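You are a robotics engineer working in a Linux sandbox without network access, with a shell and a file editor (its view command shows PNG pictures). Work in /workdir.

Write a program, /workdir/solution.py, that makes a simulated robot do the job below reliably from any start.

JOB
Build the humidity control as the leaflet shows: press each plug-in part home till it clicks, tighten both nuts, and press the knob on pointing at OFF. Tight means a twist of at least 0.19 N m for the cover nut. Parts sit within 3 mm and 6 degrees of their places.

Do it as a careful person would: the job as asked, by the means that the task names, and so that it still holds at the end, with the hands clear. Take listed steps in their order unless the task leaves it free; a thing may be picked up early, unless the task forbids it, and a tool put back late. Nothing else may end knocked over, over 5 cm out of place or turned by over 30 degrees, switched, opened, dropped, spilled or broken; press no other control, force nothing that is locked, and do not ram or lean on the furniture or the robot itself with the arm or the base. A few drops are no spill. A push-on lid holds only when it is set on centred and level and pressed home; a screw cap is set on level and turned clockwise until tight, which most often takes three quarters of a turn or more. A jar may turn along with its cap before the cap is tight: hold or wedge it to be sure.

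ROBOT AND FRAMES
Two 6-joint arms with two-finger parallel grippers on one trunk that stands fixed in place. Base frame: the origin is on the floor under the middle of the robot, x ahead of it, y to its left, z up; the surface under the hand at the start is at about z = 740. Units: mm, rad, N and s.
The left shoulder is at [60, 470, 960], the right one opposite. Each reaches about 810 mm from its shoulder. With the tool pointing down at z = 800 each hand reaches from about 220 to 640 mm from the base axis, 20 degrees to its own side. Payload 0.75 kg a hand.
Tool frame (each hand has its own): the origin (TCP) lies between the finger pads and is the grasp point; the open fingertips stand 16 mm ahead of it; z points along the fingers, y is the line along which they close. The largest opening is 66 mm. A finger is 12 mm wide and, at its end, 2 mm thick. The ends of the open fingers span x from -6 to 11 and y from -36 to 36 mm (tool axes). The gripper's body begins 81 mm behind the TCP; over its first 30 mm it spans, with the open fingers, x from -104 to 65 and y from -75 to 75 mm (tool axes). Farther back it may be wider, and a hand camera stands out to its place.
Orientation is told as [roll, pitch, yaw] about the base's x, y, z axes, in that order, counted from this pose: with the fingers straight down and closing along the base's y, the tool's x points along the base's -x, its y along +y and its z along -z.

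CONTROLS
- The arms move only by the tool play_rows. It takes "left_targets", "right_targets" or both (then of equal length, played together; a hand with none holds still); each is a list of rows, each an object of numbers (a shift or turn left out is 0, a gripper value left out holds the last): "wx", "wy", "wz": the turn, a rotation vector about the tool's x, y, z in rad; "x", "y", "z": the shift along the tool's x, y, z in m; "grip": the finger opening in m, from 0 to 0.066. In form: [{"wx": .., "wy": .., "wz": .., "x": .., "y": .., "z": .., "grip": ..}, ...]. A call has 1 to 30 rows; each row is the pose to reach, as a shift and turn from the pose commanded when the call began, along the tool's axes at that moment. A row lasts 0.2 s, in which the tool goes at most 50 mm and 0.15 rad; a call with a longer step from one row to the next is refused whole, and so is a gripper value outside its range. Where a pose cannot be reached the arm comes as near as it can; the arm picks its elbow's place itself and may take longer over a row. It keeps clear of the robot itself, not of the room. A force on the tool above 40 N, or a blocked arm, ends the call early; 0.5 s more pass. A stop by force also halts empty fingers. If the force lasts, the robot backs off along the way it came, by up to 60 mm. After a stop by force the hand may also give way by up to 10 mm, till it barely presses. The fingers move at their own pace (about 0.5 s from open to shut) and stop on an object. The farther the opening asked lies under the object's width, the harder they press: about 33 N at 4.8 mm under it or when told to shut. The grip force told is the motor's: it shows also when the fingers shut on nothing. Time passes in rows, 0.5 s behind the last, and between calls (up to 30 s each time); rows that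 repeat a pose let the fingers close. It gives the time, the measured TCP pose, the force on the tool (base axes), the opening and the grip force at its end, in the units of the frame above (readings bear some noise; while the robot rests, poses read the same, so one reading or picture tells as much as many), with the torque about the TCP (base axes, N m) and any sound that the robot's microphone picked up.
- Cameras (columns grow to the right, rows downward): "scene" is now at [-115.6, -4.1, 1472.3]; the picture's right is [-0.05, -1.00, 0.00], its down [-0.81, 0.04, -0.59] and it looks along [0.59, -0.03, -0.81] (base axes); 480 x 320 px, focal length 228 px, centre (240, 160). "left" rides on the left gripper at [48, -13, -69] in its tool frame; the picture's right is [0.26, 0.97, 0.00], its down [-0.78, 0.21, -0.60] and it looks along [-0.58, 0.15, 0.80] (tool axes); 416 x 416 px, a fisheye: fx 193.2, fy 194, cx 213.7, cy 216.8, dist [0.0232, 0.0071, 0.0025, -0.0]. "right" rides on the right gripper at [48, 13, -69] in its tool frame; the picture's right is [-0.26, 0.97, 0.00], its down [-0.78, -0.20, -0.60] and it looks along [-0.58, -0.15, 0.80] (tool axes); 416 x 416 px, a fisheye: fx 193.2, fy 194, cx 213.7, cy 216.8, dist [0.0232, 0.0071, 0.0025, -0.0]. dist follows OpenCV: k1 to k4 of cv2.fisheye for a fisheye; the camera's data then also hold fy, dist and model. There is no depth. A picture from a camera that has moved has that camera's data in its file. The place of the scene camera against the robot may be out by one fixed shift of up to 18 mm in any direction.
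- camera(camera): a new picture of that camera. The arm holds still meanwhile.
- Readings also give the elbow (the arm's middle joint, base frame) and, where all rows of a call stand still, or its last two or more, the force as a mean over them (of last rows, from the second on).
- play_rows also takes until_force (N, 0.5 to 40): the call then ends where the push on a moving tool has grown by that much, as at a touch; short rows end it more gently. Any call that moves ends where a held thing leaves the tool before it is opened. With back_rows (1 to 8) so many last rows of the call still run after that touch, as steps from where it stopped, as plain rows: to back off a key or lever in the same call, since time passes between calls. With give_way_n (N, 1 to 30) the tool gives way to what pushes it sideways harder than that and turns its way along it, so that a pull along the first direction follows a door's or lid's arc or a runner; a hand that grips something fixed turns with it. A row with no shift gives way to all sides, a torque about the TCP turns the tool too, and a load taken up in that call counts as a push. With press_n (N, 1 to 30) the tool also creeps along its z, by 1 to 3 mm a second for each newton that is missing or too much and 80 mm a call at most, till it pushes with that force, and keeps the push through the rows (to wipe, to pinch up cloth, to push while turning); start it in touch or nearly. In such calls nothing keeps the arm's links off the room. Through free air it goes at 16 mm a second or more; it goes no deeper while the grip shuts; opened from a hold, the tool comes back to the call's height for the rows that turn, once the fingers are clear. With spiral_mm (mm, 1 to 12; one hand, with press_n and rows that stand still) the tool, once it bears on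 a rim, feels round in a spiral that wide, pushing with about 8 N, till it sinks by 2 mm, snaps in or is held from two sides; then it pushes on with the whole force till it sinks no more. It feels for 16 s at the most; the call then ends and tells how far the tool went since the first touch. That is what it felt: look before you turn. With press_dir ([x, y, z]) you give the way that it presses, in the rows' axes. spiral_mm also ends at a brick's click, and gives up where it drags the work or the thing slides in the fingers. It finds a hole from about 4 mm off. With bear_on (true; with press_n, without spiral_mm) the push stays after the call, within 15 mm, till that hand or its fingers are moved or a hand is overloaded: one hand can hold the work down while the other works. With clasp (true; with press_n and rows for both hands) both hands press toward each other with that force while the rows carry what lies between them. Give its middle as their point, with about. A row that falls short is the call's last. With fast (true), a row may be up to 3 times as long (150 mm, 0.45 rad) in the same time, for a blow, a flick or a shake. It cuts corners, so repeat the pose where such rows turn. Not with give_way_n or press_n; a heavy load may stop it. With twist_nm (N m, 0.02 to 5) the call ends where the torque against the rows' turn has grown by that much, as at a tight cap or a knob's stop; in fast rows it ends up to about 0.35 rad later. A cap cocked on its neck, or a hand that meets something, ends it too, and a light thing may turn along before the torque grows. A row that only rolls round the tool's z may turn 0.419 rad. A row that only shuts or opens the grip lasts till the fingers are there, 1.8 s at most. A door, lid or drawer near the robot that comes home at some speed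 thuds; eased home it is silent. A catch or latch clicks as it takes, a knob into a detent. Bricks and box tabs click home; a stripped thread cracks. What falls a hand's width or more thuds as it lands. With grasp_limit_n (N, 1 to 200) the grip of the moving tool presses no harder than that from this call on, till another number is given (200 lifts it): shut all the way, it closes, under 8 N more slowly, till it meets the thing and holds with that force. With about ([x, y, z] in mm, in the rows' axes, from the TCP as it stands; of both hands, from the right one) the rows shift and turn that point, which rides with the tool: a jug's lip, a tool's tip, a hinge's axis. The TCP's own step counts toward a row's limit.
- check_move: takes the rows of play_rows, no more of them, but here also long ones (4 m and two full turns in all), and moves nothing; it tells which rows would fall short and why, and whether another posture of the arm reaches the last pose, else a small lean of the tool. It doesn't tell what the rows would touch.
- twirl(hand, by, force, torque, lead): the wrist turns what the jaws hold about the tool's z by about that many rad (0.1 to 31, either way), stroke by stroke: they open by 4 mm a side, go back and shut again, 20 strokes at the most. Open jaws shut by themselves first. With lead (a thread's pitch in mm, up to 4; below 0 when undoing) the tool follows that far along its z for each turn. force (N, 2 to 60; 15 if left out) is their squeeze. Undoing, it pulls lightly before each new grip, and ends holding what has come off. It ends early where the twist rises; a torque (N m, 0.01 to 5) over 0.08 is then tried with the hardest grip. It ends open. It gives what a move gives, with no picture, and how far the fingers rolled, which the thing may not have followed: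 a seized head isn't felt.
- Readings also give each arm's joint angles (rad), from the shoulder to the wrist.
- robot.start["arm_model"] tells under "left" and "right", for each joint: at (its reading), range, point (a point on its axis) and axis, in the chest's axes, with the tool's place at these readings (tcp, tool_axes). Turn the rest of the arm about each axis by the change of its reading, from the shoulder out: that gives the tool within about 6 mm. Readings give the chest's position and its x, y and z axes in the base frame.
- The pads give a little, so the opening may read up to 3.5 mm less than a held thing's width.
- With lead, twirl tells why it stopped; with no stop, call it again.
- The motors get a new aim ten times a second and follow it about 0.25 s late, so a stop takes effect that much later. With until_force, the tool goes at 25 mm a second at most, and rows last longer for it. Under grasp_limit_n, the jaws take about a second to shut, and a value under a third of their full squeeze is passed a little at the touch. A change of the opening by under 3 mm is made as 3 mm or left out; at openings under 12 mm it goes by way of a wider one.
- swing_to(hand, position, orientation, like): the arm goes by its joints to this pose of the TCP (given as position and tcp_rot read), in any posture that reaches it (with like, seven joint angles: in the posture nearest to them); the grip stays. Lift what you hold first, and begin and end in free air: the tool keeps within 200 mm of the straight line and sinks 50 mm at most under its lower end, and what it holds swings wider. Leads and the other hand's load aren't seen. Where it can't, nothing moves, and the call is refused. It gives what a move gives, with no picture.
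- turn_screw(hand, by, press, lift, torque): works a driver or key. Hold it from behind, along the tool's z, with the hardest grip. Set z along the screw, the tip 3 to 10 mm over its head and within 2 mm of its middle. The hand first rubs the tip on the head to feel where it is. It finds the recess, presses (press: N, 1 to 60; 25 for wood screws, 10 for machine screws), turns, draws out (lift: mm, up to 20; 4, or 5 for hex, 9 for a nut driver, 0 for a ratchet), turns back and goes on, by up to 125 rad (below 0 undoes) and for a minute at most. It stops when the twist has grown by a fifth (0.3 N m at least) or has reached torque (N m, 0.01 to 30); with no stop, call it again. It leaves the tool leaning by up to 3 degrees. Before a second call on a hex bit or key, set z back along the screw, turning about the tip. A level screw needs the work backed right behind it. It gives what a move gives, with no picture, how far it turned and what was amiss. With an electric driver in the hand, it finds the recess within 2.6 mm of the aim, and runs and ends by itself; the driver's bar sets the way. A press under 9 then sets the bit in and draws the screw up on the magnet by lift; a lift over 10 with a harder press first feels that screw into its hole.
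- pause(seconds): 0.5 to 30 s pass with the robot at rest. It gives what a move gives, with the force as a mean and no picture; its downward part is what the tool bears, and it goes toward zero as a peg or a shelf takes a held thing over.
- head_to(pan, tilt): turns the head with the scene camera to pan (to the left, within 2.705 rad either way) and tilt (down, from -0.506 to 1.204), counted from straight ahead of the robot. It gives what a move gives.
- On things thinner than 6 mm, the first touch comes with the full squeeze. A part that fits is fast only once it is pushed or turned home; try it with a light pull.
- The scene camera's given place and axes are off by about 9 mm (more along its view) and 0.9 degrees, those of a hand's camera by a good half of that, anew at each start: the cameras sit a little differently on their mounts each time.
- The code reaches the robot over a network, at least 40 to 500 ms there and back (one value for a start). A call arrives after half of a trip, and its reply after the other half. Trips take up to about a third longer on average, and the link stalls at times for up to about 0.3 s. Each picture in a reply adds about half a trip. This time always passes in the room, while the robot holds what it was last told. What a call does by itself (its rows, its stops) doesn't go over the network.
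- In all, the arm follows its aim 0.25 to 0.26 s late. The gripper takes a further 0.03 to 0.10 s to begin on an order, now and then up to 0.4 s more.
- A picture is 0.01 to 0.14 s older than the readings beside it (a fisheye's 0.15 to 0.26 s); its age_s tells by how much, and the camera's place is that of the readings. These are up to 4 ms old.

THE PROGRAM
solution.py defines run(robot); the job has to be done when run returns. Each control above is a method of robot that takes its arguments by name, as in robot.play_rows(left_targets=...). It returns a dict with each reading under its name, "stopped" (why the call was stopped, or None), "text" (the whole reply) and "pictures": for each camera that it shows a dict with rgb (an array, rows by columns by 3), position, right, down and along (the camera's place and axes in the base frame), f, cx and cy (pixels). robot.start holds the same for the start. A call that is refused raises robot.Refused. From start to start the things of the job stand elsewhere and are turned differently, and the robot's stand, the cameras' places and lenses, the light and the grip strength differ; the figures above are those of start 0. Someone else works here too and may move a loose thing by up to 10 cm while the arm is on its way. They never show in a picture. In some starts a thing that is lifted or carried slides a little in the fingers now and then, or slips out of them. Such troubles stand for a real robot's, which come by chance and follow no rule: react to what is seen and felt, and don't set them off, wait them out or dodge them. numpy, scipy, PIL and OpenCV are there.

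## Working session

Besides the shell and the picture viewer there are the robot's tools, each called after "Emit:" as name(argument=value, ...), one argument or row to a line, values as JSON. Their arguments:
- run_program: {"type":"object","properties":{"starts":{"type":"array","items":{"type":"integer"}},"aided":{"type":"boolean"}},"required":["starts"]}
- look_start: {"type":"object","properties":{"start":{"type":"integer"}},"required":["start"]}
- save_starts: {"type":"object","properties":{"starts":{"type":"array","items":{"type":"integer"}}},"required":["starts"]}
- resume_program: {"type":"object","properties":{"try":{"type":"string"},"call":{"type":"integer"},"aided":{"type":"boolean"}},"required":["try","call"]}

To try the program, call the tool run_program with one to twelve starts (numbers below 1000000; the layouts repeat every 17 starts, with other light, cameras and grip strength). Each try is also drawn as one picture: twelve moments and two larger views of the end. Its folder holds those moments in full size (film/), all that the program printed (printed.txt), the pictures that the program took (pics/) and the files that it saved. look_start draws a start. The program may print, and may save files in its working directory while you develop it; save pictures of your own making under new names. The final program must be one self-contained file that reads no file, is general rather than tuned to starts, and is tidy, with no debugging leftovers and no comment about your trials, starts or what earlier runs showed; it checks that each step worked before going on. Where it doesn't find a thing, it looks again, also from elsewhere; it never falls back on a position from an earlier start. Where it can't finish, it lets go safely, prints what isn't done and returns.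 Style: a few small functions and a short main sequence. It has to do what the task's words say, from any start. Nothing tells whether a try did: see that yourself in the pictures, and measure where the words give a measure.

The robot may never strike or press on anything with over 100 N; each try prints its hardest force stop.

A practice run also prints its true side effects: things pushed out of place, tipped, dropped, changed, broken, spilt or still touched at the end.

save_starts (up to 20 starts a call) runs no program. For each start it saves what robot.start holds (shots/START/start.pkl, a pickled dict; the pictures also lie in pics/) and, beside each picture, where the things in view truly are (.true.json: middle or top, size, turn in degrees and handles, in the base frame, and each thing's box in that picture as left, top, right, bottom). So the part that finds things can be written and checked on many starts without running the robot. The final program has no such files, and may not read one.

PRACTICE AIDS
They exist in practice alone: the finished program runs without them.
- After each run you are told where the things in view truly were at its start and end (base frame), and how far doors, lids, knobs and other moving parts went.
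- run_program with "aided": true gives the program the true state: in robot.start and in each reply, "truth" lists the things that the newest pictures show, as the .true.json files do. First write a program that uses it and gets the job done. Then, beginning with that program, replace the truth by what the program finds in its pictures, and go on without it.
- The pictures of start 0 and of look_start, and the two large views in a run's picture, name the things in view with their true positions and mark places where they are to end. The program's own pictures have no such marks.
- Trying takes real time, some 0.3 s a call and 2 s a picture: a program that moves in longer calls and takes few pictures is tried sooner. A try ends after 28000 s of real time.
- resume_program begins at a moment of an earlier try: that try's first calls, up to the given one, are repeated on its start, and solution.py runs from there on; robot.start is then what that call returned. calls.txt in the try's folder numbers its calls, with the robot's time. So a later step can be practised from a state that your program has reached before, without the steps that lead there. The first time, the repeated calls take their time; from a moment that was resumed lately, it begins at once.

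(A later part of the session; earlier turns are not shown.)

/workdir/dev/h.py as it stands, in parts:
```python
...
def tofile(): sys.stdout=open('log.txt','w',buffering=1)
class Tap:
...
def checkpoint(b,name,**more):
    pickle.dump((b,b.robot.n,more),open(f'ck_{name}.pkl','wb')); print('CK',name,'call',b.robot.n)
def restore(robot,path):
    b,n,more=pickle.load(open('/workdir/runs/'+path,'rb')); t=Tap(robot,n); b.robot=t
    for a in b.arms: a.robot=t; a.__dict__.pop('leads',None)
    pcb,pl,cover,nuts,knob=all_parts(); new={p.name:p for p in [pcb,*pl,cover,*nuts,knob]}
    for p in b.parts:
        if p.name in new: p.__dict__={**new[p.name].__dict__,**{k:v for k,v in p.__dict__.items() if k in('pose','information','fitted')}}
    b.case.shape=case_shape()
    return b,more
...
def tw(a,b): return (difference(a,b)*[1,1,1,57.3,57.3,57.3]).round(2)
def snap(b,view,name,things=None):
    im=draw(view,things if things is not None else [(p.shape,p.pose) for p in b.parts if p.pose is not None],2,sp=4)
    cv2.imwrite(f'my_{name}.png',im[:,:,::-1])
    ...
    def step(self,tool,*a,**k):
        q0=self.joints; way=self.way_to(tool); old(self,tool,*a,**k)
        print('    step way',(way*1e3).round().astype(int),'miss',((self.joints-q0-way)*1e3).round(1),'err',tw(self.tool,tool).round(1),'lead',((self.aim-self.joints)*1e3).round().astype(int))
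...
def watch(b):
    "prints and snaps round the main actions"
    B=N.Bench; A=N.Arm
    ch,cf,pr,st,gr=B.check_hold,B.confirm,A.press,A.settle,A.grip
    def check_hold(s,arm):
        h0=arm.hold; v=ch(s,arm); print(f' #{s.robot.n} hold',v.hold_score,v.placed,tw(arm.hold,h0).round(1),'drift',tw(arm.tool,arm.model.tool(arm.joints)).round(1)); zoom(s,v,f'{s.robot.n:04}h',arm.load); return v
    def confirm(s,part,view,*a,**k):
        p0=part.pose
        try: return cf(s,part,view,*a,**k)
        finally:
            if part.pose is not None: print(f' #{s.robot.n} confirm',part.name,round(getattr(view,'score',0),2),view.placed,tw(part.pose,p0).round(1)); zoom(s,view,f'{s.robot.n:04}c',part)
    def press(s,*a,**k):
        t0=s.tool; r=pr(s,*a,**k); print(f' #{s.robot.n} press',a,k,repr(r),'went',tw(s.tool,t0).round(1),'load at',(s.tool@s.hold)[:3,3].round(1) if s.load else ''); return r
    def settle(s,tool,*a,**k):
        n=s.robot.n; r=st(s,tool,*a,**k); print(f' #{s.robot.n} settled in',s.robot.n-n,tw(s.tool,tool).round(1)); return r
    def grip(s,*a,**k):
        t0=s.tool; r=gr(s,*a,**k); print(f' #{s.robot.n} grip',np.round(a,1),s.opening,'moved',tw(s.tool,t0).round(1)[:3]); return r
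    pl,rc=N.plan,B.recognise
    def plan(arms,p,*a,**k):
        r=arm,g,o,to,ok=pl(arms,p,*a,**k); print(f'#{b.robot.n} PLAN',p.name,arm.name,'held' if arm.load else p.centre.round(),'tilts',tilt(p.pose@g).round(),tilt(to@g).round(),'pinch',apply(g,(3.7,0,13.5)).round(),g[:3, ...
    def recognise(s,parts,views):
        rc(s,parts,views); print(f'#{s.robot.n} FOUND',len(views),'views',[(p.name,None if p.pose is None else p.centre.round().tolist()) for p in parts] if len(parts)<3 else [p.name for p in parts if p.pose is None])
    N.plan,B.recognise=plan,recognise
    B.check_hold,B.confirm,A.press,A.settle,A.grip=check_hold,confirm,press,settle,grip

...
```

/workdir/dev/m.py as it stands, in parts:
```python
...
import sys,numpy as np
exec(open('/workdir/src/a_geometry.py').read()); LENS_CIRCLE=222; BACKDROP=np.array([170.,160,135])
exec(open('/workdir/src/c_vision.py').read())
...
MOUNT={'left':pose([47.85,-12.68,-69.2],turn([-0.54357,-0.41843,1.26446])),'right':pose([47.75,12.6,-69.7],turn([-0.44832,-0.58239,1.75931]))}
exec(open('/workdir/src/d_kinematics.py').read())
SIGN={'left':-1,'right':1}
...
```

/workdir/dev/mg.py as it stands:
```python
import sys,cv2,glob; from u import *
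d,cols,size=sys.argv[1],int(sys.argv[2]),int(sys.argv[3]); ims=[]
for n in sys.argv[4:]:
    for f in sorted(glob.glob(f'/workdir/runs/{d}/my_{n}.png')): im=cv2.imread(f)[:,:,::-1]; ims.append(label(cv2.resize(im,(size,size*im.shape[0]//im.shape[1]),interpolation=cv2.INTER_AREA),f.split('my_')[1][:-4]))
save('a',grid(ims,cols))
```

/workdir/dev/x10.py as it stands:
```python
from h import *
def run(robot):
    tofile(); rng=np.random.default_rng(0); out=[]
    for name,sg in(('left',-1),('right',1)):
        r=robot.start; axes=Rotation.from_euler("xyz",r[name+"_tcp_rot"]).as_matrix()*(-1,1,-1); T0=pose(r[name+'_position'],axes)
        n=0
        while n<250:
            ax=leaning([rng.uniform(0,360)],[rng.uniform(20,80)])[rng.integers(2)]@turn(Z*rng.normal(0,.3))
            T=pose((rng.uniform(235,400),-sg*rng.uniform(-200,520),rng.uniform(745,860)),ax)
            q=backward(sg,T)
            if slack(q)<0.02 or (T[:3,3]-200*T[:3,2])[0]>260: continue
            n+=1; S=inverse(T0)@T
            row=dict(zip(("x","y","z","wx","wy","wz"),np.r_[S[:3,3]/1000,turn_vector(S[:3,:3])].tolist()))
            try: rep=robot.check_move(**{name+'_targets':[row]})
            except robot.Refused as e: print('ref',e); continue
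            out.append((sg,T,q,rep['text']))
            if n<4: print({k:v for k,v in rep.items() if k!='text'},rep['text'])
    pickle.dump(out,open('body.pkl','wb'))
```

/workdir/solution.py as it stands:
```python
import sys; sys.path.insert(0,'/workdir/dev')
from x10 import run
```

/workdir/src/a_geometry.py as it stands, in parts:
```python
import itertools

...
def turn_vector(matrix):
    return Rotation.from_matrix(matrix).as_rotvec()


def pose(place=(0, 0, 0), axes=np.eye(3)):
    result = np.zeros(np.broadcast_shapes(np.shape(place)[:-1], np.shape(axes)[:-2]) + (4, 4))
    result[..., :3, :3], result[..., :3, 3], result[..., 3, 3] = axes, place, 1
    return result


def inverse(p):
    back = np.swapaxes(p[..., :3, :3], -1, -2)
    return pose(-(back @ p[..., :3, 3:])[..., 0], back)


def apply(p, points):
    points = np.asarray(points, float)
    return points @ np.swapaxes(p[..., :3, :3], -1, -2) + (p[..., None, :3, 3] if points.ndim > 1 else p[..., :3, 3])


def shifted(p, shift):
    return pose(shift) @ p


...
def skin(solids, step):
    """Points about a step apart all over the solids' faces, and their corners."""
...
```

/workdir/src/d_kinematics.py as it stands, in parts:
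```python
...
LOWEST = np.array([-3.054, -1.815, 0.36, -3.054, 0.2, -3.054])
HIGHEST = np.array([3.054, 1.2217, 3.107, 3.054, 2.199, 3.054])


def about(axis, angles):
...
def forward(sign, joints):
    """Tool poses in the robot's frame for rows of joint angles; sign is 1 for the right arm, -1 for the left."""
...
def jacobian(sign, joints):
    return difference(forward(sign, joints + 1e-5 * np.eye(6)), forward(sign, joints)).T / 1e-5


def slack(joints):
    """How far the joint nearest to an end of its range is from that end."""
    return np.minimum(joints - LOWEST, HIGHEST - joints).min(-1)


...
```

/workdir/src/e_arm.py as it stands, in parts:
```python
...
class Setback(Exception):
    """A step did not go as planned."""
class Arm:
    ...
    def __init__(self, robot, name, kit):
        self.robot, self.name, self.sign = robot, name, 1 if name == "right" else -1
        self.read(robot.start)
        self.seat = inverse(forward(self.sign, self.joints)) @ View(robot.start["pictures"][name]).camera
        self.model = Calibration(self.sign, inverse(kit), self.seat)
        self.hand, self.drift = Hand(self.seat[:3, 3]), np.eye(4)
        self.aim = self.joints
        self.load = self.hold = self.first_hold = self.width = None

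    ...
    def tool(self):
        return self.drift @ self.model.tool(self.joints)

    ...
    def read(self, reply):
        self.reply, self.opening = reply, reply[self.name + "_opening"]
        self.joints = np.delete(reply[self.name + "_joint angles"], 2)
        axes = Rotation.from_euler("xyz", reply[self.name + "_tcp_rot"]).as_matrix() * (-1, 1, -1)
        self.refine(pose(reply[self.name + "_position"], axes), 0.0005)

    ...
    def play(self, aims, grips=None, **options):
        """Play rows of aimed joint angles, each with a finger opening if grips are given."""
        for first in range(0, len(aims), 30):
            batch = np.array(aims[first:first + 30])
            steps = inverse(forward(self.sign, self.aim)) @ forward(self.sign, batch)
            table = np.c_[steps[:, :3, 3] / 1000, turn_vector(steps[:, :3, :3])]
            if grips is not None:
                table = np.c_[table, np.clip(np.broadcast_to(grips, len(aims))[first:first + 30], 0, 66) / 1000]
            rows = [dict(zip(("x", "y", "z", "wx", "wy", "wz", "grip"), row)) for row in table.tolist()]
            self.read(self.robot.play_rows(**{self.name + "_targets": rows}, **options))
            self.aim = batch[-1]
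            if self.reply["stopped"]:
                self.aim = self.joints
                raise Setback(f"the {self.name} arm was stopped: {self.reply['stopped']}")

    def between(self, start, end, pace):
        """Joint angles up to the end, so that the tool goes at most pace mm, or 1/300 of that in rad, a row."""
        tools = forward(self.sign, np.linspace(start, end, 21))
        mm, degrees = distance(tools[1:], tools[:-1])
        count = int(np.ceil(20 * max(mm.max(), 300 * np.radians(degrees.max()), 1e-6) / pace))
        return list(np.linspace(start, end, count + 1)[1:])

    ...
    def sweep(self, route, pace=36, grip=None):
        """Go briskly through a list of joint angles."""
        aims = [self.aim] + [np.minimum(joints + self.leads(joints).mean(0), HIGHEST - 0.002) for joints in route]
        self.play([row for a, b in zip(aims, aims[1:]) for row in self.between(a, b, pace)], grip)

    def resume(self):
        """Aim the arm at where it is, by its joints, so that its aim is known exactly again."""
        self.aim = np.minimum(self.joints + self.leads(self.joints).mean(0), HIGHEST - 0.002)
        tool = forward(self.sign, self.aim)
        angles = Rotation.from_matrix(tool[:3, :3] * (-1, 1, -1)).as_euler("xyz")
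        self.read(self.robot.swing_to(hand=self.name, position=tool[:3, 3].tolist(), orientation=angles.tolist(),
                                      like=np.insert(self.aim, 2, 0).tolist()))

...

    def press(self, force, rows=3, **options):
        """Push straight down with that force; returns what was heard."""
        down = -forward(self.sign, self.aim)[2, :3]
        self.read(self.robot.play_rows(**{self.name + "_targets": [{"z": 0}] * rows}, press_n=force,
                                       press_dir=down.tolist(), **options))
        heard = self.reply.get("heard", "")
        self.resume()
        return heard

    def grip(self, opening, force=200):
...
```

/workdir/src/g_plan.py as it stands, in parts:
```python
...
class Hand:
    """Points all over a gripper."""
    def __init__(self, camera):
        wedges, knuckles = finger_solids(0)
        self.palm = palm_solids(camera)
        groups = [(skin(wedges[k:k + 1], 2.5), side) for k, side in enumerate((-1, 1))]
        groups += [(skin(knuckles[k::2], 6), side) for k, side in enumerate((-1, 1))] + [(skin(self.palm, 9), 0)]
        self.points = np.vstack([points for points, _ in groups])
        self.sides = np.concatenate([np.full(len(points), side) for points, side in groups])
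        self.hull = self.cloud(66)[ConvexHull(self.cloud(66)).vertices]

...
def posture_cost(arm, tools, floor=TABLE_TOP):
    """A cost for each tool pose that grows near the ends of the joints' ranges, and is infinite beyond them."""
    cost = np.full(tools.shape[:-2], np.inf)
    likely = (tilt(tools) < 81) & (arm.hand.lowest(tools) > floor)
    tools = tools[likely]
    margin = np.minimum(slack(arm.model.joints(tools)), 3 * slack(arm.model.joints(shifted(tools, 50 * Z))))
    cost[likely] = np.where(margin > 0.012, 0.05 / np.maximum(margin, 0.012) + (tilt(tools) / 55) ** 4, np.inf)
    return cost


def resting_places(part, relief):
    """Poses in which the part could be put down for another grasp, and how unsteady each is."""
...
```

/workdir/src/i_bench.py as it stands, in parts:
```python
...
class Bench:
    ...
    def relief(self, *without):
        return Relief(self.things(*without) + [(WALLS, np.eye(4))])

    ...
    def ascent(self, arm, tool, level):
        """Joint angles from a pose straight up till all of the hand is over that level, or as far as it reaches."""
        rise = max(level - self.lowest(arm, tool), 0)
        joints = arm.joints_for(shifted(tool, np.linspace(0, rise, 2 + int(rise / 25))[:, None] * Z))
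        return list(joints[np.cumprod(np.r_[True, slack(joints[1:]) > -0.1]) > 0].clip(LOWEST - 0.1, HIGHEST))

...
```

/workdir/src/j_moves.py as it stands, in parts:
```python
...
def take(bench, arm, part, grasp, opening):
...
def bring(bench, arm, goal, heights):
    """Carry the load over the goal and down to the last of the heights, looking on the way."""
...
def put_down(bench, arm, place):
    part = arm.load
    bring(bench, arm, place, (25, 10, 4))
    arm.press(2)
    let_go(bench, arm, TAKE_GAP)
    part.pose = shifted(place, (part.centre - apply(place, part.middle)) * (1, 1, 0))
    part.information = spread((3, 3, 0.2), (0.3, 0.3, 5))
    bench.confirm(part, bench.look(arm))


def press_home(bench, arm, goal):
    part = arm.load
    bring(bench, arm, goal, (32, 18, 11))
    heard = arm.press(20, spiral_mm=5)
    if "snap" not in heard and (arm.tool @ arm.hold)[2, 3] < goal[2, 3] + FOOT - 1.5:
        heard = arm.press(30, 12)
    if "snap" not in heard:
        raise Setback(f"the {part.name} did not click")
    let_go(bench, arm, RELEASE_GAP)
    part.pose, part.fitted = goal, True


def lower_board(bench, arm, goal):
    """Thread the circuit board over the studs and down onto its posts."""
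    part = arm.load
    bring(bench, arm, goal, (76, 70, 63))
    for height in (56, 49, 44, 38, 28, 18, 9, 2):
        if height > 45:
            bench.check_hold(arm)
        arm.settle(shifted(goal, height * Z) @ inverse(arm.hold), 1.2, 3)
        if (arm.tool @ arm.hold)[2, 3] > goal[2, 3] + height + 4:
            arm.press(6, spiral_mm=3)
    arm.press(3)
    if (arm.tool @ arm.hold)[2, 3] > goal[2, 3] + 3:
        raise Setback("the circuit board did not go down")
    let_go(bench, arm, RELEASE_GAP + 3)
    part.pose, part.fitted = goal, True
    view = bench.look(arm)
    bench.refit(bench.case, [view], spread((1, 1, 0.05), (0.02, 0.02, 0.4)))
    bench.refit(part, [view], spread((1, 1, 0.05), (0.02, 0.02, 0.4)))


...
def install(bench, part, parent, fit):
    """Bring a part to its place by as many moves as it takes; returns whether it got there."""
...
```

```bash
cd /workdir; python - <<'EOF'
import re
def sub(f,a,b):
    s=open(f).read(); assert a in s,(f,a); open(f,'w').write(s.replace(a,b,1))
sub('src/d_kinematics.py','HIGHEST = np.array([3.054, 1.2217, 3.107, 3.054, 2.199, 3.054])\n','HIGHEST = np.array([3.054, 1.2217, 3.107, 3.054, 2.199, 3.054])\nSTIFFNESS = np.array([100, 250, 290, 80, 80, 30])\n')
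sub('src/e_arm.py','''        self.aim = self.joints
        self.load''','''        self.aim = self.joints
        self.load''')
sub('src/e_arm.py','''        self.read(robot.start)
''','''        self.heard = ""
        self.read(robot.start)
''')
sub('src/e_arm.py','''        self.reply, self.opening = reply, reply[self.name + "_opening"]
''','''        self.reply, self.opening = reply, reply[self.name + "_opening"]
        self.heard += reply.get("heard", "")
        self.force = np.array(reply.get(self.name + "_mean force", reply[self.name + "_contact_force"]))
''')
sub('src/e_arm.py','''                raise Setback(f"the {self.name} arm was stopped: {self.reply['stopped']}")
''','''                raise Setback(f"the {self.name} arm was stopped: {self.reply['stopped']}")
            if "out of reach" in self.reply["text"]:
                self.resume()
                raise Setback(f"the {self.name} arm fell short")
''')
sub('src/e_arm.py','''    def press(self, force, rows=3, **options):
        """Push straight down with that force; returns what was heard."""
        down = -forward(self.sign, self.aim)[2, :3]
        self.read(self.robot.play_rows(**{self.name + "_targets": [{"z": 0}] * rows}, press_n=force,
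                                       press_dir=down.tolist(), **options))
        heard = self.reply.get("heard", "")
        self.resume()
        return heard
''','''    def push(self, force):
        """Push the load straight down with that force: each joint is aimed ahead by its share of the torque."""
        slopes = jacobian(self.sign, self.joints)
        lever = forward(self.sign, self.joints)[:3, :3] @ self.hold[:3, 3]
        torques = (slopes[2] + np.cross(lever, Z) @ slopes[3:]) / 1000
        aim = np.minimum(self.aim - (force - self.force[2]) * torques / STIFFNESS, HIGHEST - 0.002)
        self.play(self.between(self.aim, aim, 10) + [aim] * 3)

    def relax(self):
        self.sweep([self.joints], 20)

    def seek(self, width):
        """Bear down lightly and feel round for a hole."""
        down = -forward(self.sign, self.aim)[2, :3]
        self.read(self.robot.play_rows(**{self.name + "_targets": [{"z": 0}] * 3}, press_n=8, press_dir=down.tolist(),
                                       spiral_mm=width))
        self.resume()
''')
sub('src/g_plan.py','''    tools = tools[likely]
    margin = np.minimum(slack(arm.model.joints(tools)), 3 * slack(arm.model.joints(shifted(tools, 50 * Z))))
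''','''    tools = tools[likely]
    joints = arm.model.joints(tools)
    margin = np.minimum(slack(joints), 3 * slack(arm.model.joints(shifted(tools, 50 * Z))))
    near = (margin > 0) & (tools[:, 0, 3] < 0)
    x, y, z = apply(forward(arm.sign, joints[near]), arm.hand.bulk).T
    margin[near] *= ~np.any((x < 174) & (z < 838) | (x < 150) & (z < 960) & (np.abs(y) > 380), 0)
''')
sub('src/g_plan.py','''        self.hull = self''','''        self.bulk = skin(self.palm, 100)
        self.hull = self''')
sub('src/j_moves.py','''    bring(bench, arm, place, (25, 10, 4))
    arm.press(2)
''','''    bring(bench, arm, place, (25, 10, 4))
    arm.step(shifted(place, -2 * Z) @ inverse(arm.hold))
''')
sub('src/j_moves.py','''def press_home(bench, arm, goal):
    part = arm.load
    bring(bench, arm, goal, (32, 18, 11))
    heard = arm.press(20, spiral_mm=5)
    if "snap" not in heard and (arm.tool @ arm.hold)[2, 3] < goal[2, 3] + FOOT - 1.5:
        heard = arm.press(30, 12)
    if "snap" not in heard:
        raise Setback(f"the {part.name} did not click")
''','''def height_over(arm, goal):
    return (arm.tool @ arm.hold)[2, 3] - goal[2, 3]


def clicks(arm):
    """Push harder and harder till the load clicks; returns whether it did."""
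    with contextlib.suppress(Setback):
        for force in (16, 27, 36, 46):
            if "snap" not in arm.heard:
                arm.push(force)
    arm.relax()
    return "snap" in arm.heard


def press_home(bench, arm, goal):
    part, arm.heard = arm.load, ""
    bring(bench, arm, goal, (32, 18, 11))
    for height in (7, 1):
        arm.step(shifted(goal, height * Z) @ inverse(arm.hold), 2)
    arm.push(4)
    if not (height_over(arm, goal) < FOOT - 2 and clicks(arm)):
        arm.seek(4)
        if not clicks(arm):
            raise Setback(f"the {part.name} did not click")
''')
sub('src/j_moves.py','''        if (arm.tool @ arm.hold)[2, 3] > goal[2, 3] + height + 4:
            arm.press(6, spiral_mm=3)
    arm.press(3)
    if (arm.tool @ arm.hold)[2, 3] > goal[2, 3] + 3:
''','''        if height_over(arm, goal) > height + 4:
            arm.seek(3)
    arm.push(4)
    arm.relax()
    if height_over(arm, goal) > 3:
''')
sub('src/a_geometry.py','import itertools','import contextlib\nimport itertools')
sub('dev/h.py','A.press,A.settle,A.grip\n','A.seek,A.settle,A.grip\n')
sub('dev/h.py','B.check_hold,B.confirm,A.press,A.settle,A.grip=','B.check_hold,B.confirm,A.seek,A.settle,A.grip=')
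sub('dev/h.py',"#{s.robot.n} press',a,k,repr(r),","#{s.robot.n} seek',a,k,")
sub('dev/h.py',"    pl,rc=N.plan,B.recognise\n","""    pu=A.push
    def push(s,f):
        t0=s.tool
        try: pu(s,f)
        finally: print(f' #{s.robot.n} push',f,s.force.round(),'went',tw(s.tool,t0).round(1),'at',(s.tool@s.hold)[:3,3].round(1),'j4',(s.aim-s.joints)[3:5].round(3))
    A.push=push
    pl,rc=N.plan,B.recognise
""")
sub('dev/h.py',"a.__dict__.pop('leads',None)","a.__dict__.pop('leads',None); a.heard=''; a.hand=Hand(a.seat[:3,3]); a.read(a.reply)")
sub('dev/h.py',"print(f' #{s.robot.n} hold',v.hold_score,","print(f' #{s.robot.n} hold',np.array(v.hold_score),")
EOF
cat > dev/x11.py <<'EOF'
from h import *
import os
def run(robot):
    tofile(); b,_=restore(robot,open('/workdir/dev/from.txt').read().strip()); watch(b)
    for p in b.plug_ins:
        if p.fitted: continue
        ok=install(b,p,b.pcb,press_home); checkpoint(b,p.name.split()[0])
        if not ok: print('GAVE UP',p.name); return
EOF
echo 019_start13/ck_purple.pkl > dev/from.txt; sed -i 's/from x[0-9]* import/from x11 import/' solution.py; cd dev; python -c "
from h import *
print(Hand(np.array([48,13,-69])).bulk.shape)"
```

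```text
(62, 3)
```

Emit:
resume_program(
  try="019_start13",
  call=169,
)

```text
start 13: the program ran to its end; ended at 811 s after 313 calls; force stops 0; side effects: none; picture: runs/023_start13/film.png
truly, at the start (base frame, mm): circuit board middle [540.0, 295.0, 796.0], turned -90.0 degrees; control cover middle [547.0, -241.0, 783.0], turned 93.0 degrees; plug-in relay middle [296.0, 361.0, 756.0], turned -180.0 degrees; plug-in relay middle [325.0, 274.0, 763.0], turned 114.0 degrees; purple fuse middle [405.0, 180.0, 756.0], turned -110.0 degrees; red fuse middle [340.0, 121.0, 756.0], turned 169.0 degrees; humidity sensor middle [382.0, 61.0, 759.0], turned -163.0 degrees; green terminal plug middle [300.0, -150.0, 754.0], turned -65.0 degrees; orange terminal plug middle [324.0, -16.0, 758.0], turned -48.0 degrees; blue terminal plug middle [348.0, -242.0, 758.0], turned 19.0 degrees; grey terminal plug middle [312.0, -82.0, 758.0], turned 128.0 degrees; cover nut middle [413.0, -313.0, 758.0], turned 94.0 degrees; cover nut middle [327.0, -310.0, 758.0], turned 58.0 degrees; control knob middle [388.0, 12.0, 762.0], turned -21.0 degrees; control kit board middle [470.0, 40.0, 750.0], turned -90.0 degrees; control case middle [515.0, 40.0, 787.0], turned -90.0 degrees
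truly, at the end (base frame, mm): circuit board middle [515.0, 40.0, 800.0], turned -90.0 degrees; control cover middle [547.0, -241.0, 783.0], turned 93.0 degrees; plug-in relay middle [551.0, 35.0, 786.0], turned 89.0 degrees; red fuse middle [513.0, 70.0, 780.0], turned 90.0 degrees; humidity sensor middle [511.0, -8.0, 784.0], turned 90.0 degrees; green terminal plug middle [473.0, 100.0, 781.0], turned 88.0 degrees; orange terminal plug middle [472.0, 61.0, 782.0], turned 90.0 degrees; blue terminal plug middle [472.0, 21.0, 782.0], turned 89.0 degrees; grey terminal plug middle [471.0, -19.0, 782.0], turned 89.0 degrees; cover nut middle [413.0, -313.0, 758.0], turned 94.0 degrees; cover nut middle [327.0, -310.0, 758.0], turned 58.0 degrees; control knob middle [388.0, 12.0, 762.0], turned -21.0 degrees; control kit board middle [470.0, 40.0, 750.0], turned -90.0 degrees; control case middle [515.0, 40.0, 787.0], turned -90.0 degrees; humidity control leaflet middle [799.0, 59.0, 873.0], turned -79.0 degrees
```

```bash
cd /workdir/runs/023_start13; grep -v "settled\|hold" log.txt | cut -c1-170 | head -120; tail -5 printed.txt
```

```text
#169 PLAN sensor left [-88.  20.   7.] tilts 40.0 50.0 pinch [-0.  0. 22.] [ 0.  1. -0.] cam up -0.8 o 35 True
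 #173 confirm sensor 0.79 True [ 0.2  0.1  0.1 -0.   0.2  0. ]
 #180 grip [0] 24.8 moved [0.5 0.6 0.2]
#183 PLAN sensor left held tilts 39.0 51.0 pinch [ 1. -0. 23.] [0. 1. 0.] cam up -0.8 o 34 True
 #195 push 4 [-4.  7.  4.] went [-0.1 -0.   0.2  0.1 -0.  -0. ] at [ 42.1 -49.9  20.6] j4 [-0.01  0.  ]
   #196  {'the left went': [-2.1, 3.9, -4.8]} [-0.25, -0.01, 9.44]
 #197 seek (4,) {} went [-1.5  3.1 -4.2 -0.9 -2.   0. ] load at [ 41.8 -47.4  16.6]
 #198 push 16 [-1.  2. 15.] went [-0.2 -0.5 -1.2  0.3  0.1 -0.5] at [ 41.6 -47.7  15.4] j4 [ 0.02 -0.  ]
   #199  {'heard': 'snap'} [1.93, -3.14, 24.5]
 #199 push 27 [ 2. -3. 24.] went [ 0.7 -0.4 -1.2 -0.4 -0.1  0. ] at [ 42.4 -48.4  14.2] j4 [0.04 0.  ]
 #201 grip [30.9] 30.9 moved [-0.5 -0.1 -0.4]
CK sensor call 204
#204 PLAN first relay left [-145.  234.   11.] tilts 40.0 50.0 pinch [ 0. -0. 25.] [-1.  0.  0.] cam up 0.8 o 37 True
 #208 confirm first relay 0.75 True [ 1.3 -0.  -0.3  0.7 -0.7  0.2]
 #213 grip [0] 26.7 moved [ 0.9  0.5 -0. ]
#216 PLAN first relay left held tilts 41.0 51.0 pinch [ 0. -3. 27.] [-1.  0.  0.] cam up 0.8 o 36 True
 #234 push 4 [-4.  3.  4.] went [0. 0. 0. 0. 0. 0.] at [82.8 -5.1 20.5] j4 [0.01 0.  ]
   #235  {'the left went': [-1.7, 1.9, -3.2]} [0.31, 0.34, 9.21]
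 #236 seek (4,) {} went [-1.4  2.  -3.7 -2.5 -1.5 -0.6] load at [82.1 -4.5 17.2]
 #237 push 16 [-0.  0. 16.] went [ 0.4 -0.3 -0.5 -0.2 -0.1  0.1] at [82.6 -4.9 16.8] j4 [-0.03 -0.01]
   #238  {'heard': 'snap'} [-2.29, -1.1, 23.26]
 #238 push 27 [-2. -1. 23.] went [-0.2  0.  -2.2  0.2 -0.1  0.1] at [82.4 -4.8 14.6] j4 [-0.05 -0.01]
 #240 grip [32.7] 32.8 moved [ 0.3  0.1 -0.1]
CK first call 243
#243 PLAN second relay left [-174.  321.    3.] tilts 30.0 30.0 pinch [-0.  0. 25.] [ 1. -0.  0.] cam up -0.5 o 37 [-115.   20.    0.]
 #247 confirm second relay 0.9 True [-0.6  0.4 -0.5  0.5 -0.1 -0.4]
 #252 grip [0] 26.9 moved [ 0.1  0.  -0.9]
#255 PLAN second relay left held tilts 31.0 31.0 pinch [-0. -1. 24.] [1. 0. 0.] cam up -0.5 o 36 [-115.   20.    0.]
 #264 grip [36.9] 37.0 moved [-0.1 -0.6 -1.6]
 #268 confirm second relay 0.83 True [-0.3 -1.6 -0.6  0.1 -0.5 -0.6]
#268 PLAN second relay right [-115.   17.   17.] tilts 30.0 30.0 pinch [-0.  0. 30.] [-0. -1. -0.] cam up 0.5 o 31 True
 #273 confirm second relay 0.65 True [ 0.3  0.2  0.6  0.1 -0.2  0.7]
 #281 grip [0] 20.9 moved [-0.4  0.6  0.2]
#284 PLAN second relay right held tilts 29.0 29.0 pinch [ 1.  0. 30.] [ 0. -1. -0.] cam up 0.5 o 30 True
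 #302 push 4 [-10. -10.   0.] went [ 0.7 -0.2 -0.2  0.4  0.1  0.1] at [ 81.3 -51.6  19. ] j4 [-0.01 -0.02]
   #303  {'heard': 'snap'} [-4.18, -3.25, 15.84]
 #303 push 16 [-4. -3. 16.] went [ 0.   0.3 -3.3 -0.  -0.3 -0.4] at [ 81.6 -51.4  15.7] j4 [ 0.02 -0.  ]
 #305 grip [26.9] 26.7 moved [2.5 1.6 0. ]
CK second call 308
#308 PLAN green plug right [-170. -190.    2.] tilts 13.0 20.0 pinch [-0. -0. 16.] [ 0.  1. -0.] cam up -0.3 o 37 [-121.    9.    6.]
 #312 confirm green plug 0.74 True [-1.4 -0.   0.   1.1 -0.6 -0.3]
 #316 grip [0] 26.9 moved [ 0.4  0.9 -0. ]
#319 PLAN green plug right held tilts 12.0 20.0 pinch [ 0.  0. 16.] [-0.  1. -0.] cam up -0.3 o 36 [-121.    9.    6.]
 #336 grip [36.7] 36.8 moved [0.  0.1 0.1]
 #340 confirm green plug 0.78 True [-0.5 -0.9 -0.1 -0.3  0.2 -0.4]
#340 PLAN green plug left [-116.   19.    6.] tilts 40.0 50.0 pinch [ 0.  0. 16.] [-0. -1. -0.] cam up 0.8 o 37 True
 #345 confirm green plug 0.91 True [-0.5 -0.  -0.3  0.3  0.1  0.4]
 #352 grip [0] 26.7 moved [ 0.1 -0.1  0.1]
#355 PLAN green plug left held tilts 40.0 49.0 pinch [ 1.  0. 17.] [-0. -1. -0.] cam up 0.8 o 36 True
 #365 push 4 [-3.  3.  4.] went [ 0.2 -0.2  0.   0.2  0.1 -0.2] at [ 3.3 57.8 21.4] j4 [-0. -0.]
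   #366 row 3 (left hand): it sank and bears again, or is held from two sides {'the left went': [-0.3, 3.7, -2.5]} [-3.42, 0.76, 10.04]
 #367 seek (4,) {} went [ 0.5  3.1 -2.2 -0.8 -0.6 -1.7] load at [ 4.  60.3 19.3]
 #368 push 16 [-1.  0. 16.] went [ 0.1 -0.4 -1.2 -0.4  0.3 -0. ] at [ 4.  59.8 18.1] j4 [ 0.02 -0.01]
   #369  {'heard': 'snap'} [1.3, -1.37, 22.62]
 #369 push 27 [ 1. -1. 23.] went [-0.4 -0.  -2.7 -0.1  0.4 -0.1] at [ 3.4 59.7 15.3] j4 [ 0.03 -0.01]
 #371 grip [32.7] 32.8 moved [-0.1 -0.  -0.2]
CK green call 374
#374 PLAN orange plug left [-146.  -56.    7.] tilts 30.0 60.0 pinch [ 0. -0. 16.] [-0.  1. -0.] cam up -0.9 o 37 True
 #378 confirm orange plug 0.81 True [-0.4 -0.3  0.2  0.  -0.  -0. ]
 #382 grip [0] 26.7 moved [ 0.2 -0.  -0.1]
#385 PLAN orange plug left held tilts 30.0 61.0 pinch [ 0.  0. 17.] [-0.  1.  0.] cam up -0.9 o 36 True
 #399 push 4 [-3.  6.  5.] went [ 0.6  0.  -0.2  0.2  0.1  0.1] at [ 3.3 19.4 21.2] j4 [-0.01  0.  ]
   #400 row 3 (left hand): it sank and bears again, or is held from two sides {'the left went': [-2.8, 2.5, -5.7], 'heard': 'snap'} [-0.9, 1.37, 9.52]
 #401 seek (4,) {} went [-2.7  2.1 -5.7 -1.3 -3.4  0.5] load at [ 2.2 21.  16.2]
 #403 grip [32.7] 32.8 moved [-0.   0.2 -0.1]
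CK orange call 406
#406 PLAN blue plug right [-122. -281.    7.] tilts 50.0 40.0 pinch [-0.  0. 21.] [-0.  1.  0.] cam up -0.6 o 37 True
 #411 confirm blue plug 0.8 True [ 0.2 -0.2 -0.1 -0.5 -0.1 -0.6]
 #416 grip [0] 26.7 moved [ 0.   0.  -0.1]
#419 PLAN blue plug right held tilts 49.0 40.0 pinch [ 1.  0. 20.] [0. 1. 0.] cam up -0.6 o 36 True
 #437 push 4 [-6. -7.  5.] went [0.  0.2 0.1 0.  0.  0. ] at [  2.7 -20.1  20.2] j4 [-0.   -0.01]
   #438  {'the right went': [-1.7, -0.5, -3.4]} [-0.79, 0.12, 9.51]
 #439 seek (4,) {} went [-1.5 -0.5 -3.3  0.9 -1.7 -1.1] load at [  2.2 -20.2  17. ]
   #440  {'heard': 'snap'} [1.82, 3.57, 14.49]
 #440 push 16 [ 2.  4. 14.] went [ 0.   0.1 -0.4  0.1  0.  -0. ] at [  2.2 -20.   16.7] j4 [0.02 0.  ]
 #442 grip [32.7] 32.8 moved [-0.4  0.2 -0.4]
CK blue call 445
#445 PLAN grey plug left [-158. -122.    6.] tilts 30.0 60.0 pinch [ 0.  0. 16.] [-0.  1. -0.] cam up -0.9 o 37 True
 #450 confirm grey plug 0.78 True [-0.1 -0.3 -0.3  0.1  0.1 -0.2]
 #457 grip [0] 26.7 moved [-0.3  0.  -0.1]
#460 PLAN grey plug left held tilts 30.0 60.0 pinch [ 0. -0. 15.] [-0.  1.  0.] cam up -0.9 o 36 True
 #473 push 4 [-3.  5.  2.] went [ 0.6 -0.1  0.2 -0.2 -0.1  0.4] at [  3.2 -61.7  21.8] j4 [-0.01  0.  ]
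   #474  {'the left went': [-2.0, 3.7, -3.1]} [-0.62, -0.14, 9.48]
 #475 seek (4,) {} went [-1.3  2.9 -3.7 -3.  -2.4  0.3] load at [  2.9 -60.   18.6]
 #476 push 16 [-2.  2. 18.] went [ 0.3 -0.5 -0.3  0.2  0.1 -0.3] at [  3.2 -60.4  18.2] j4 [ 0.03 -0.01]
   #477  {'heard': 'snap'} [-0.55, -0.77, 26.61]
 #477 push 27 [-1. -1. 27.] went [ 0.1 -0.3 -2.2  0.3  0.2 -0.4] at [  3.1 -60.7  16. ] j4 [ 0.04 -0.01]
 #479 grip [32.7] 32.8 moved [-0.8 -0.8  0. ]
CK grey call 482
```

```bash
cd /workdir; cat > dev/x12.py <<'EOF'
from h import *
def run(robot):
    tofile(); b,_=restore(robot,'023_start13/ck_grey.pkl'); watch(b)
    p=b.cover; goals=b.case.pose@p.seat@p.twins
    arm,g,o,place,final=N.plan(b.arms,p,b.relief(p),goals); take(b,arm,p,g,o)
    arm,g,o,goal,final=N.plan(b.arms,p,b.relief(p),goals)
    bring(b,arm,goal,(95,70,45)); v=b.check_hold(arm); snap(b,v,'a'); checkpoint(b,'over',goal=goal)
    for h in (36,30,25,20,16,12,8,4,0):
        arm.settle(shifted(goal,h*Z)@inverse(arm.hold),1.0,3); v=b.check_hold(arm); snap(b,v,f'h{h}')
        print('H',h,tw(p.pose,goal),arm.force)
        if height_over(arm,goal)>h+4: break
    checkpoint(b,'down',goal=goal)
EOF
sed -i 's/from x[0-9]* import/from x12 import/' solution.py
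```

```text
(no output)
```

Emit:
resume_program(
  try="023_start13",
  call=482,
)

```text
start 13: the program crashed; ended at 838 s after 14 calls; force stops 0; side effects: none; picture: runs/024_start13/film.png
truly, at the start (base frame, mm): circuit board middle [540.0, 295.0, 796.0], turned -90.0 degrees; control cover middle [547.0, -241.0, 783.0], turned 93.0 degrees; plug-in relay middle [296.0, 361.0, 756.0], turned -180.0 degrees; plug-in relay middle [325.0, 274.0, 763.0], turned 114.0 degrees; purple fuse middle [405.0, 180.0, 756.0], turned -110.0 degrees; red fuse middle [340.0, 121.0, 756.0], turned 169.0 degrees; humidity sensor middle [382.0, 61.0, 759.0], turned -163.0 degrees; green terminal plug middle [300.0, -150.0, 754.0], turned -65.0 degrees; orange terminal plug middle [324.0, -16.0, 758.0], turned -48.0 degrees; blue terminal plug middle [348.0, -242.0, 758.0], turned 19.0 degrees; grey terminal plug middle [312.0, -82.0, 758.0], turned 128.0 degrees; cover nut middle [413.0, -313.0, 758.0], turned 94.0 degrees; cover nut middle [327.0, -310.0, 758.0], turned 58.0 degrees; control knob middle [388.0, 12.0, 762.0], turned -21.0 degrees; control kit board middle [470.0, 40.0, 750.0], turned -90.0 degrees; control case middle [515.0, 40.0, 787.0], turned -90.0 degrees
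truly, at the end (base frame, mm): circuit board middle [515.0, 41.0, 800.0], turned -90.0 degrees; control cover middle [580.0, -116.0, 792.0], turned 23.0 degrees; plug-in relay middle [551.0, -11.0, 786.0], turned 91.0 degrees; plug-in relay middle [551.0, 37.0, 786.0], turned 89.0 degrees; purple fuse middle [513.0, 102.0, 781.0], turned 89.0 degrees; red fuse middle [513.0, 71.0, 780.0], turned 90.0 degrees; humidity sensor middle [511.0, -7.0, 784.0], turned 90.0 degrees; green terminal plug middle [472.0, 101.0, 781.0], turned 89.0 degrees; orange terminal plug middle [471.0, 62.0, 782.0], turned 90.0 degrees; blue terminal plug middle [472.0, 21.0, 782.0], turned 89.0 degrees; grey terminal plug middle [472.0, -19.0, 782.0], turned 90.0 degrees; cover nut middle [413.0, -313.0, 758.0], turned 94.0 degrees; cover nut middle [327.0, -310.0, 758.0], turned 58.0 degrees; control knob middle [388.0, 12.0, 762.0], turned -21.0 degrees; control case middle [515.0, 40.0, 787.0], turned -90.0 degrees; control kit board middle [470.0, 40.0, 750.0], turned -90.0 degrees
Traceback (most recent call last):
  File "/workdir/dev/x12.py", line 7, in run
    bring(b,arm,goal,(95,70,45)); v=b.check_hold(arm); snap(b,v,'a'); checkpoint(b,'over',goal=goal)
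    ~~~~~^^^^^^^^^^^^^^^^^^^^^^^
  File "/workdir/src/j_moves.py", line 29, in bring
    bench.travel(arm, shifted(goal, heights[0] * Z) @ inverse(arm.hold))
    ~~~~~~~~~~~~^^^^^^^^^^^^^^^^^^^^^^^^^^^^^^^^^^^^^^^^^^^^^^^^^^^^^^^^
  File "/workdir/src/i_bench.py", line 140, in travel
    arm.sweep(down[:max(len(down) - 1, 1)], 36, grip)
    ~~~~~~~~~^^^^^^^^^^^^^^^^^^^^^^^^^^^^^^^^^^^^^^^^
  File "/workdir/src/e_arm.py", line 77, in sweep
    self.play([row for a, b in zip(aims, aims[1:]) for row in self.between(a, b, pace)], grip)
    ~~~~~~~~~^^^^^^^^^^^^^^^^^^^^^^^^^^^^^^^^^^^^^^^^^^^^^^^^^^^^^^^^^^^^^^^^^^^^^^^^^^^^^^^^^
  File "/workdir/src/e_arm.py", line 57, in play
    raise Setback(f"the {self.name} arm was stopped: {self.reply['stopped']}")
n.Setback: the right arm was stopped: stopped in row 21 (right hand): the held thing left the tool; the commanded pose is now the measured one
```

```bash
cd /workdir/runs/024_start13; cat log.txt | cut -c1-170 | head -120; tail -5 printed.txt; ls my*
```

```text
#482 PLAN cover right [  77. -281.   31.] tilts 35.0 35.0 pinch [-0.  0. 59.] [ 1. -0.  0.] cam up 0.6 o 58 True
 #487 confirm cover 0.97 True [-0.3 -0.3 -0.5  0.2  0.4 -0.2]
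 #490 settled in 0 [ 0.1  0.1  0.7  0.2  0.2 -0. ]
 #491 grip [0] 47.5 moved [-0.2 -0.1 -0.1]
 #494 hold [0.92 0.92] True [-1.2 -0.5 -0.6  0.4  0.   0.1] drift [-0.2  0.2 -1.1 -0.3  0.   0.1]
#494 PLAN cover right held tilts 35.0 35.0 pinch [ 0.  1. 60.] [ 1. -0.  0.] cam up 0.6 o 56 True
   #496 row 21 (right hand): the held thing left the tool {} None
    self.play([row for a, b in zip(aims, aims[1:]) for row in self.between(a, b, pace)], grip)
    ~~~~~~~~~^^^^^^^^^^^^^^^^^^^^^^^^^^^^^^^^^^^^^^^^^^^^^^^^^^^^^^^^^^^^^^^^^^^^^^^^^^^^^^^^^
  File "/workdir/src/e_arm.py", line 57, in play
    raise Setback(f"the {self.name} arm was stopped: {self.reply['stopped']}")
n.Setback: the right arm was stopped: stopped in row 21 (right hand): the held thing left the tool; the commanded pose is now the measured one
my_0487c.png
my_0494h.png
```

View /workdir/runs/024_start13/film.png

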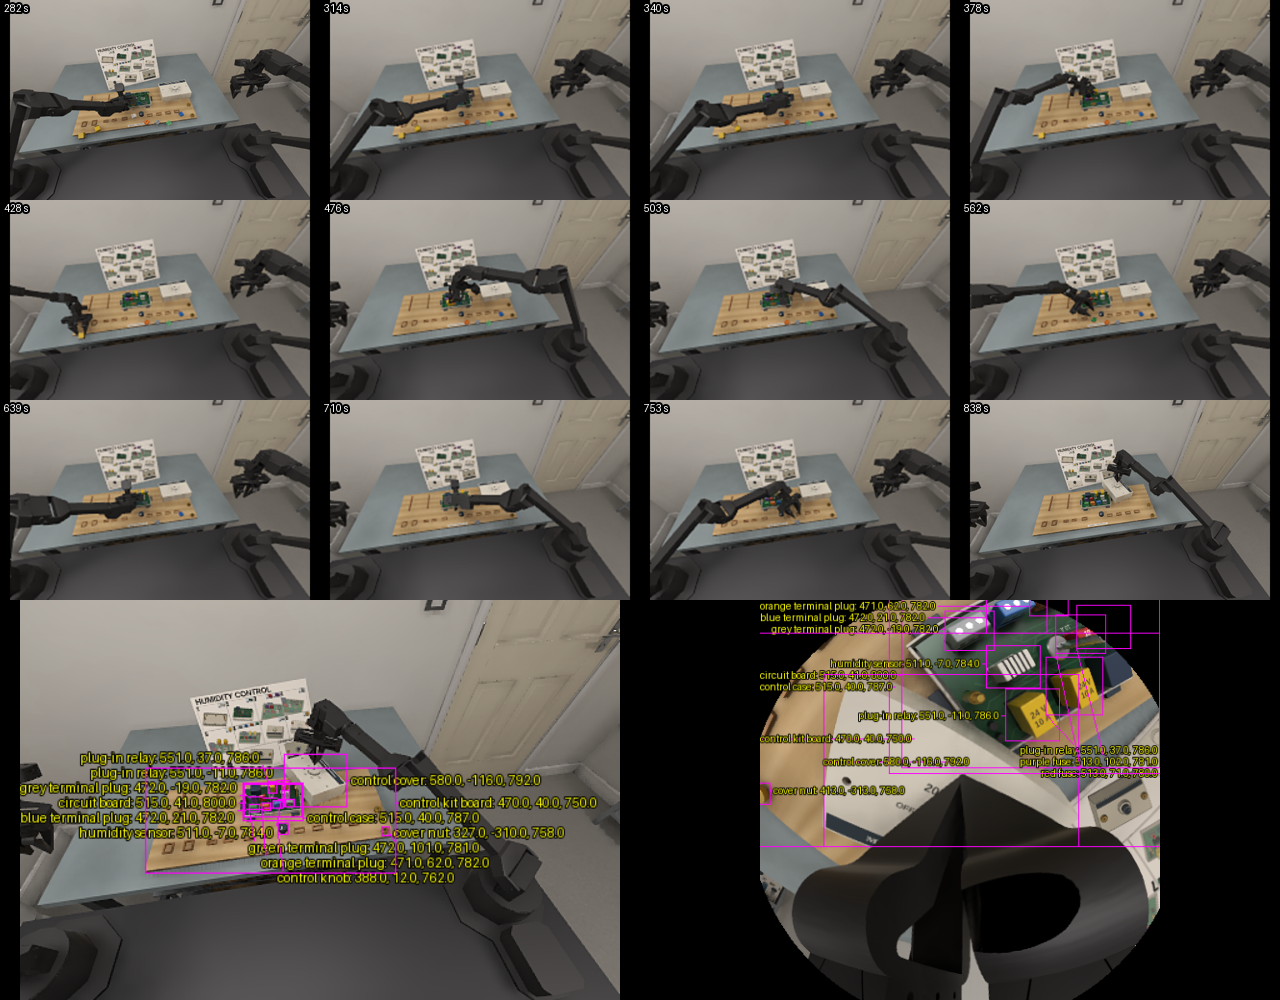

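```bash
cd /workdir/runs/024_start13; tail -16 calls.txt | cut -c1-200; ls film pics | tail -30
```

```text
481 809.8 s play_rows
482 810.9 s play_rows
483 813.6 s play_rows
484 818.8 s play_rows
485 822.6 s play_rows
486 823.5 s play_rows
487 823.6 s camera
488 825.1 s play_rows
489 826.1 s play_rows
490 827.0 s play_rows
491 828.2 s play_rows
492 829.6 s play_rows
493 831.4 s play_rows
494 831.4 s camera
495 833.2 s play_rows
496 838.1 s play_rows
film:
00_282s.png
01_314s.png
02_340s.png
03_378s.png
04_428s.png
05_476s.png
06_503s.png
07_562s.png
08_639s.png
09_710s.png
10_753s.png
11_838s.png

pics:
536_right.json
536_right.png
543_right.json
543_right.png
```

```bash
cd /workdir/dev; cat > t45.py <<'EOF'
from h import *
b,_=restore(type('R',(),dict(start=None,Refused=Exception))(),'023_start13/ck_grey.pkl')
p=b.cover; goals=b.case.pose@p.seat@p.twins
arm,g,o,place,final=N.plan(b.arms,p,b.relief(p),goals)
arm.load,arm.hold=p,inverse(g)
t0=shifted(p.pose@g,32*Z); t1=shifted(place,95*Z)@g
up,down=b.ascent(arm,t0,105),b.ascent(arm,t1,105)[::-1]
for q in np.linspace(up[-1],down[0],8):
    c=arm.model.tool(q)@arm.hold; print(q,c[:3,3].round(),np.degrees(turn_vector(c[:3,:3])).round(),apply(c,p.shape.corners).max(0).round(),apply(c,p.shape.corners).min(0).round())
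print(len(up),len(down),np.array(down))
EOF
python t45.py; python mg.py 024_start13 2 500 0487c 0494h
```

```text
[ 0.64  1.1   0.39 -0.53  1.93 -1.16] [  77. -280.   82.] [   0.   -0. -177.] [ 152. -172.  145.] [   2. -388.   81.]
[ 0.64  1.11  0.37 -0.39  1.85 -0.68] [  91. -237.   66.] [-19. -14. 161.] [ 183. -118.  151.] [ -15. -363.   31.]
[ 0.65  1.12  0.36 -0.24  1.77 -0.19] [ 100. -196.   58.] [-29. -24. 134.] [205. -75. 165.] [ -30. -326.   -3.]
[ 0.66  1.12  0.34 -0.1   1.68  0.3 ] [ 102. -159.   55.] [-31. -29. 106.] [201. -61. 166.] [ -28. -262.  -13.]
[0.67 1.13 0.32 0.05 1.6  0.78] [  96. -124.   55.] [-27. -29.  78.] [187. -38. 163.] [ -27. -208.  -11.]
[0.68 1.14 0.3  0.19 1.52 1.27] [ 82. -88.  58.] [-20. -23.  50.] [190.  36. 164.] [ -52. -204.   -4.]
[0.69 1.15 0.28 0.34 1.43 1.76] [ 61. -49.  65.] [-11. -13.  24.] [162.  81. 151.] [ -53. -171.   29.]
[0.7  1.16 0.26 0.48 1.35 2.24] [37. -6. 81.] [-2.  2. -0.] [108. 100. 145.] [ -32. -110.   74.]
3 1 [[0.7  1.16 0.26 0.48 1.35 2.24]]
```

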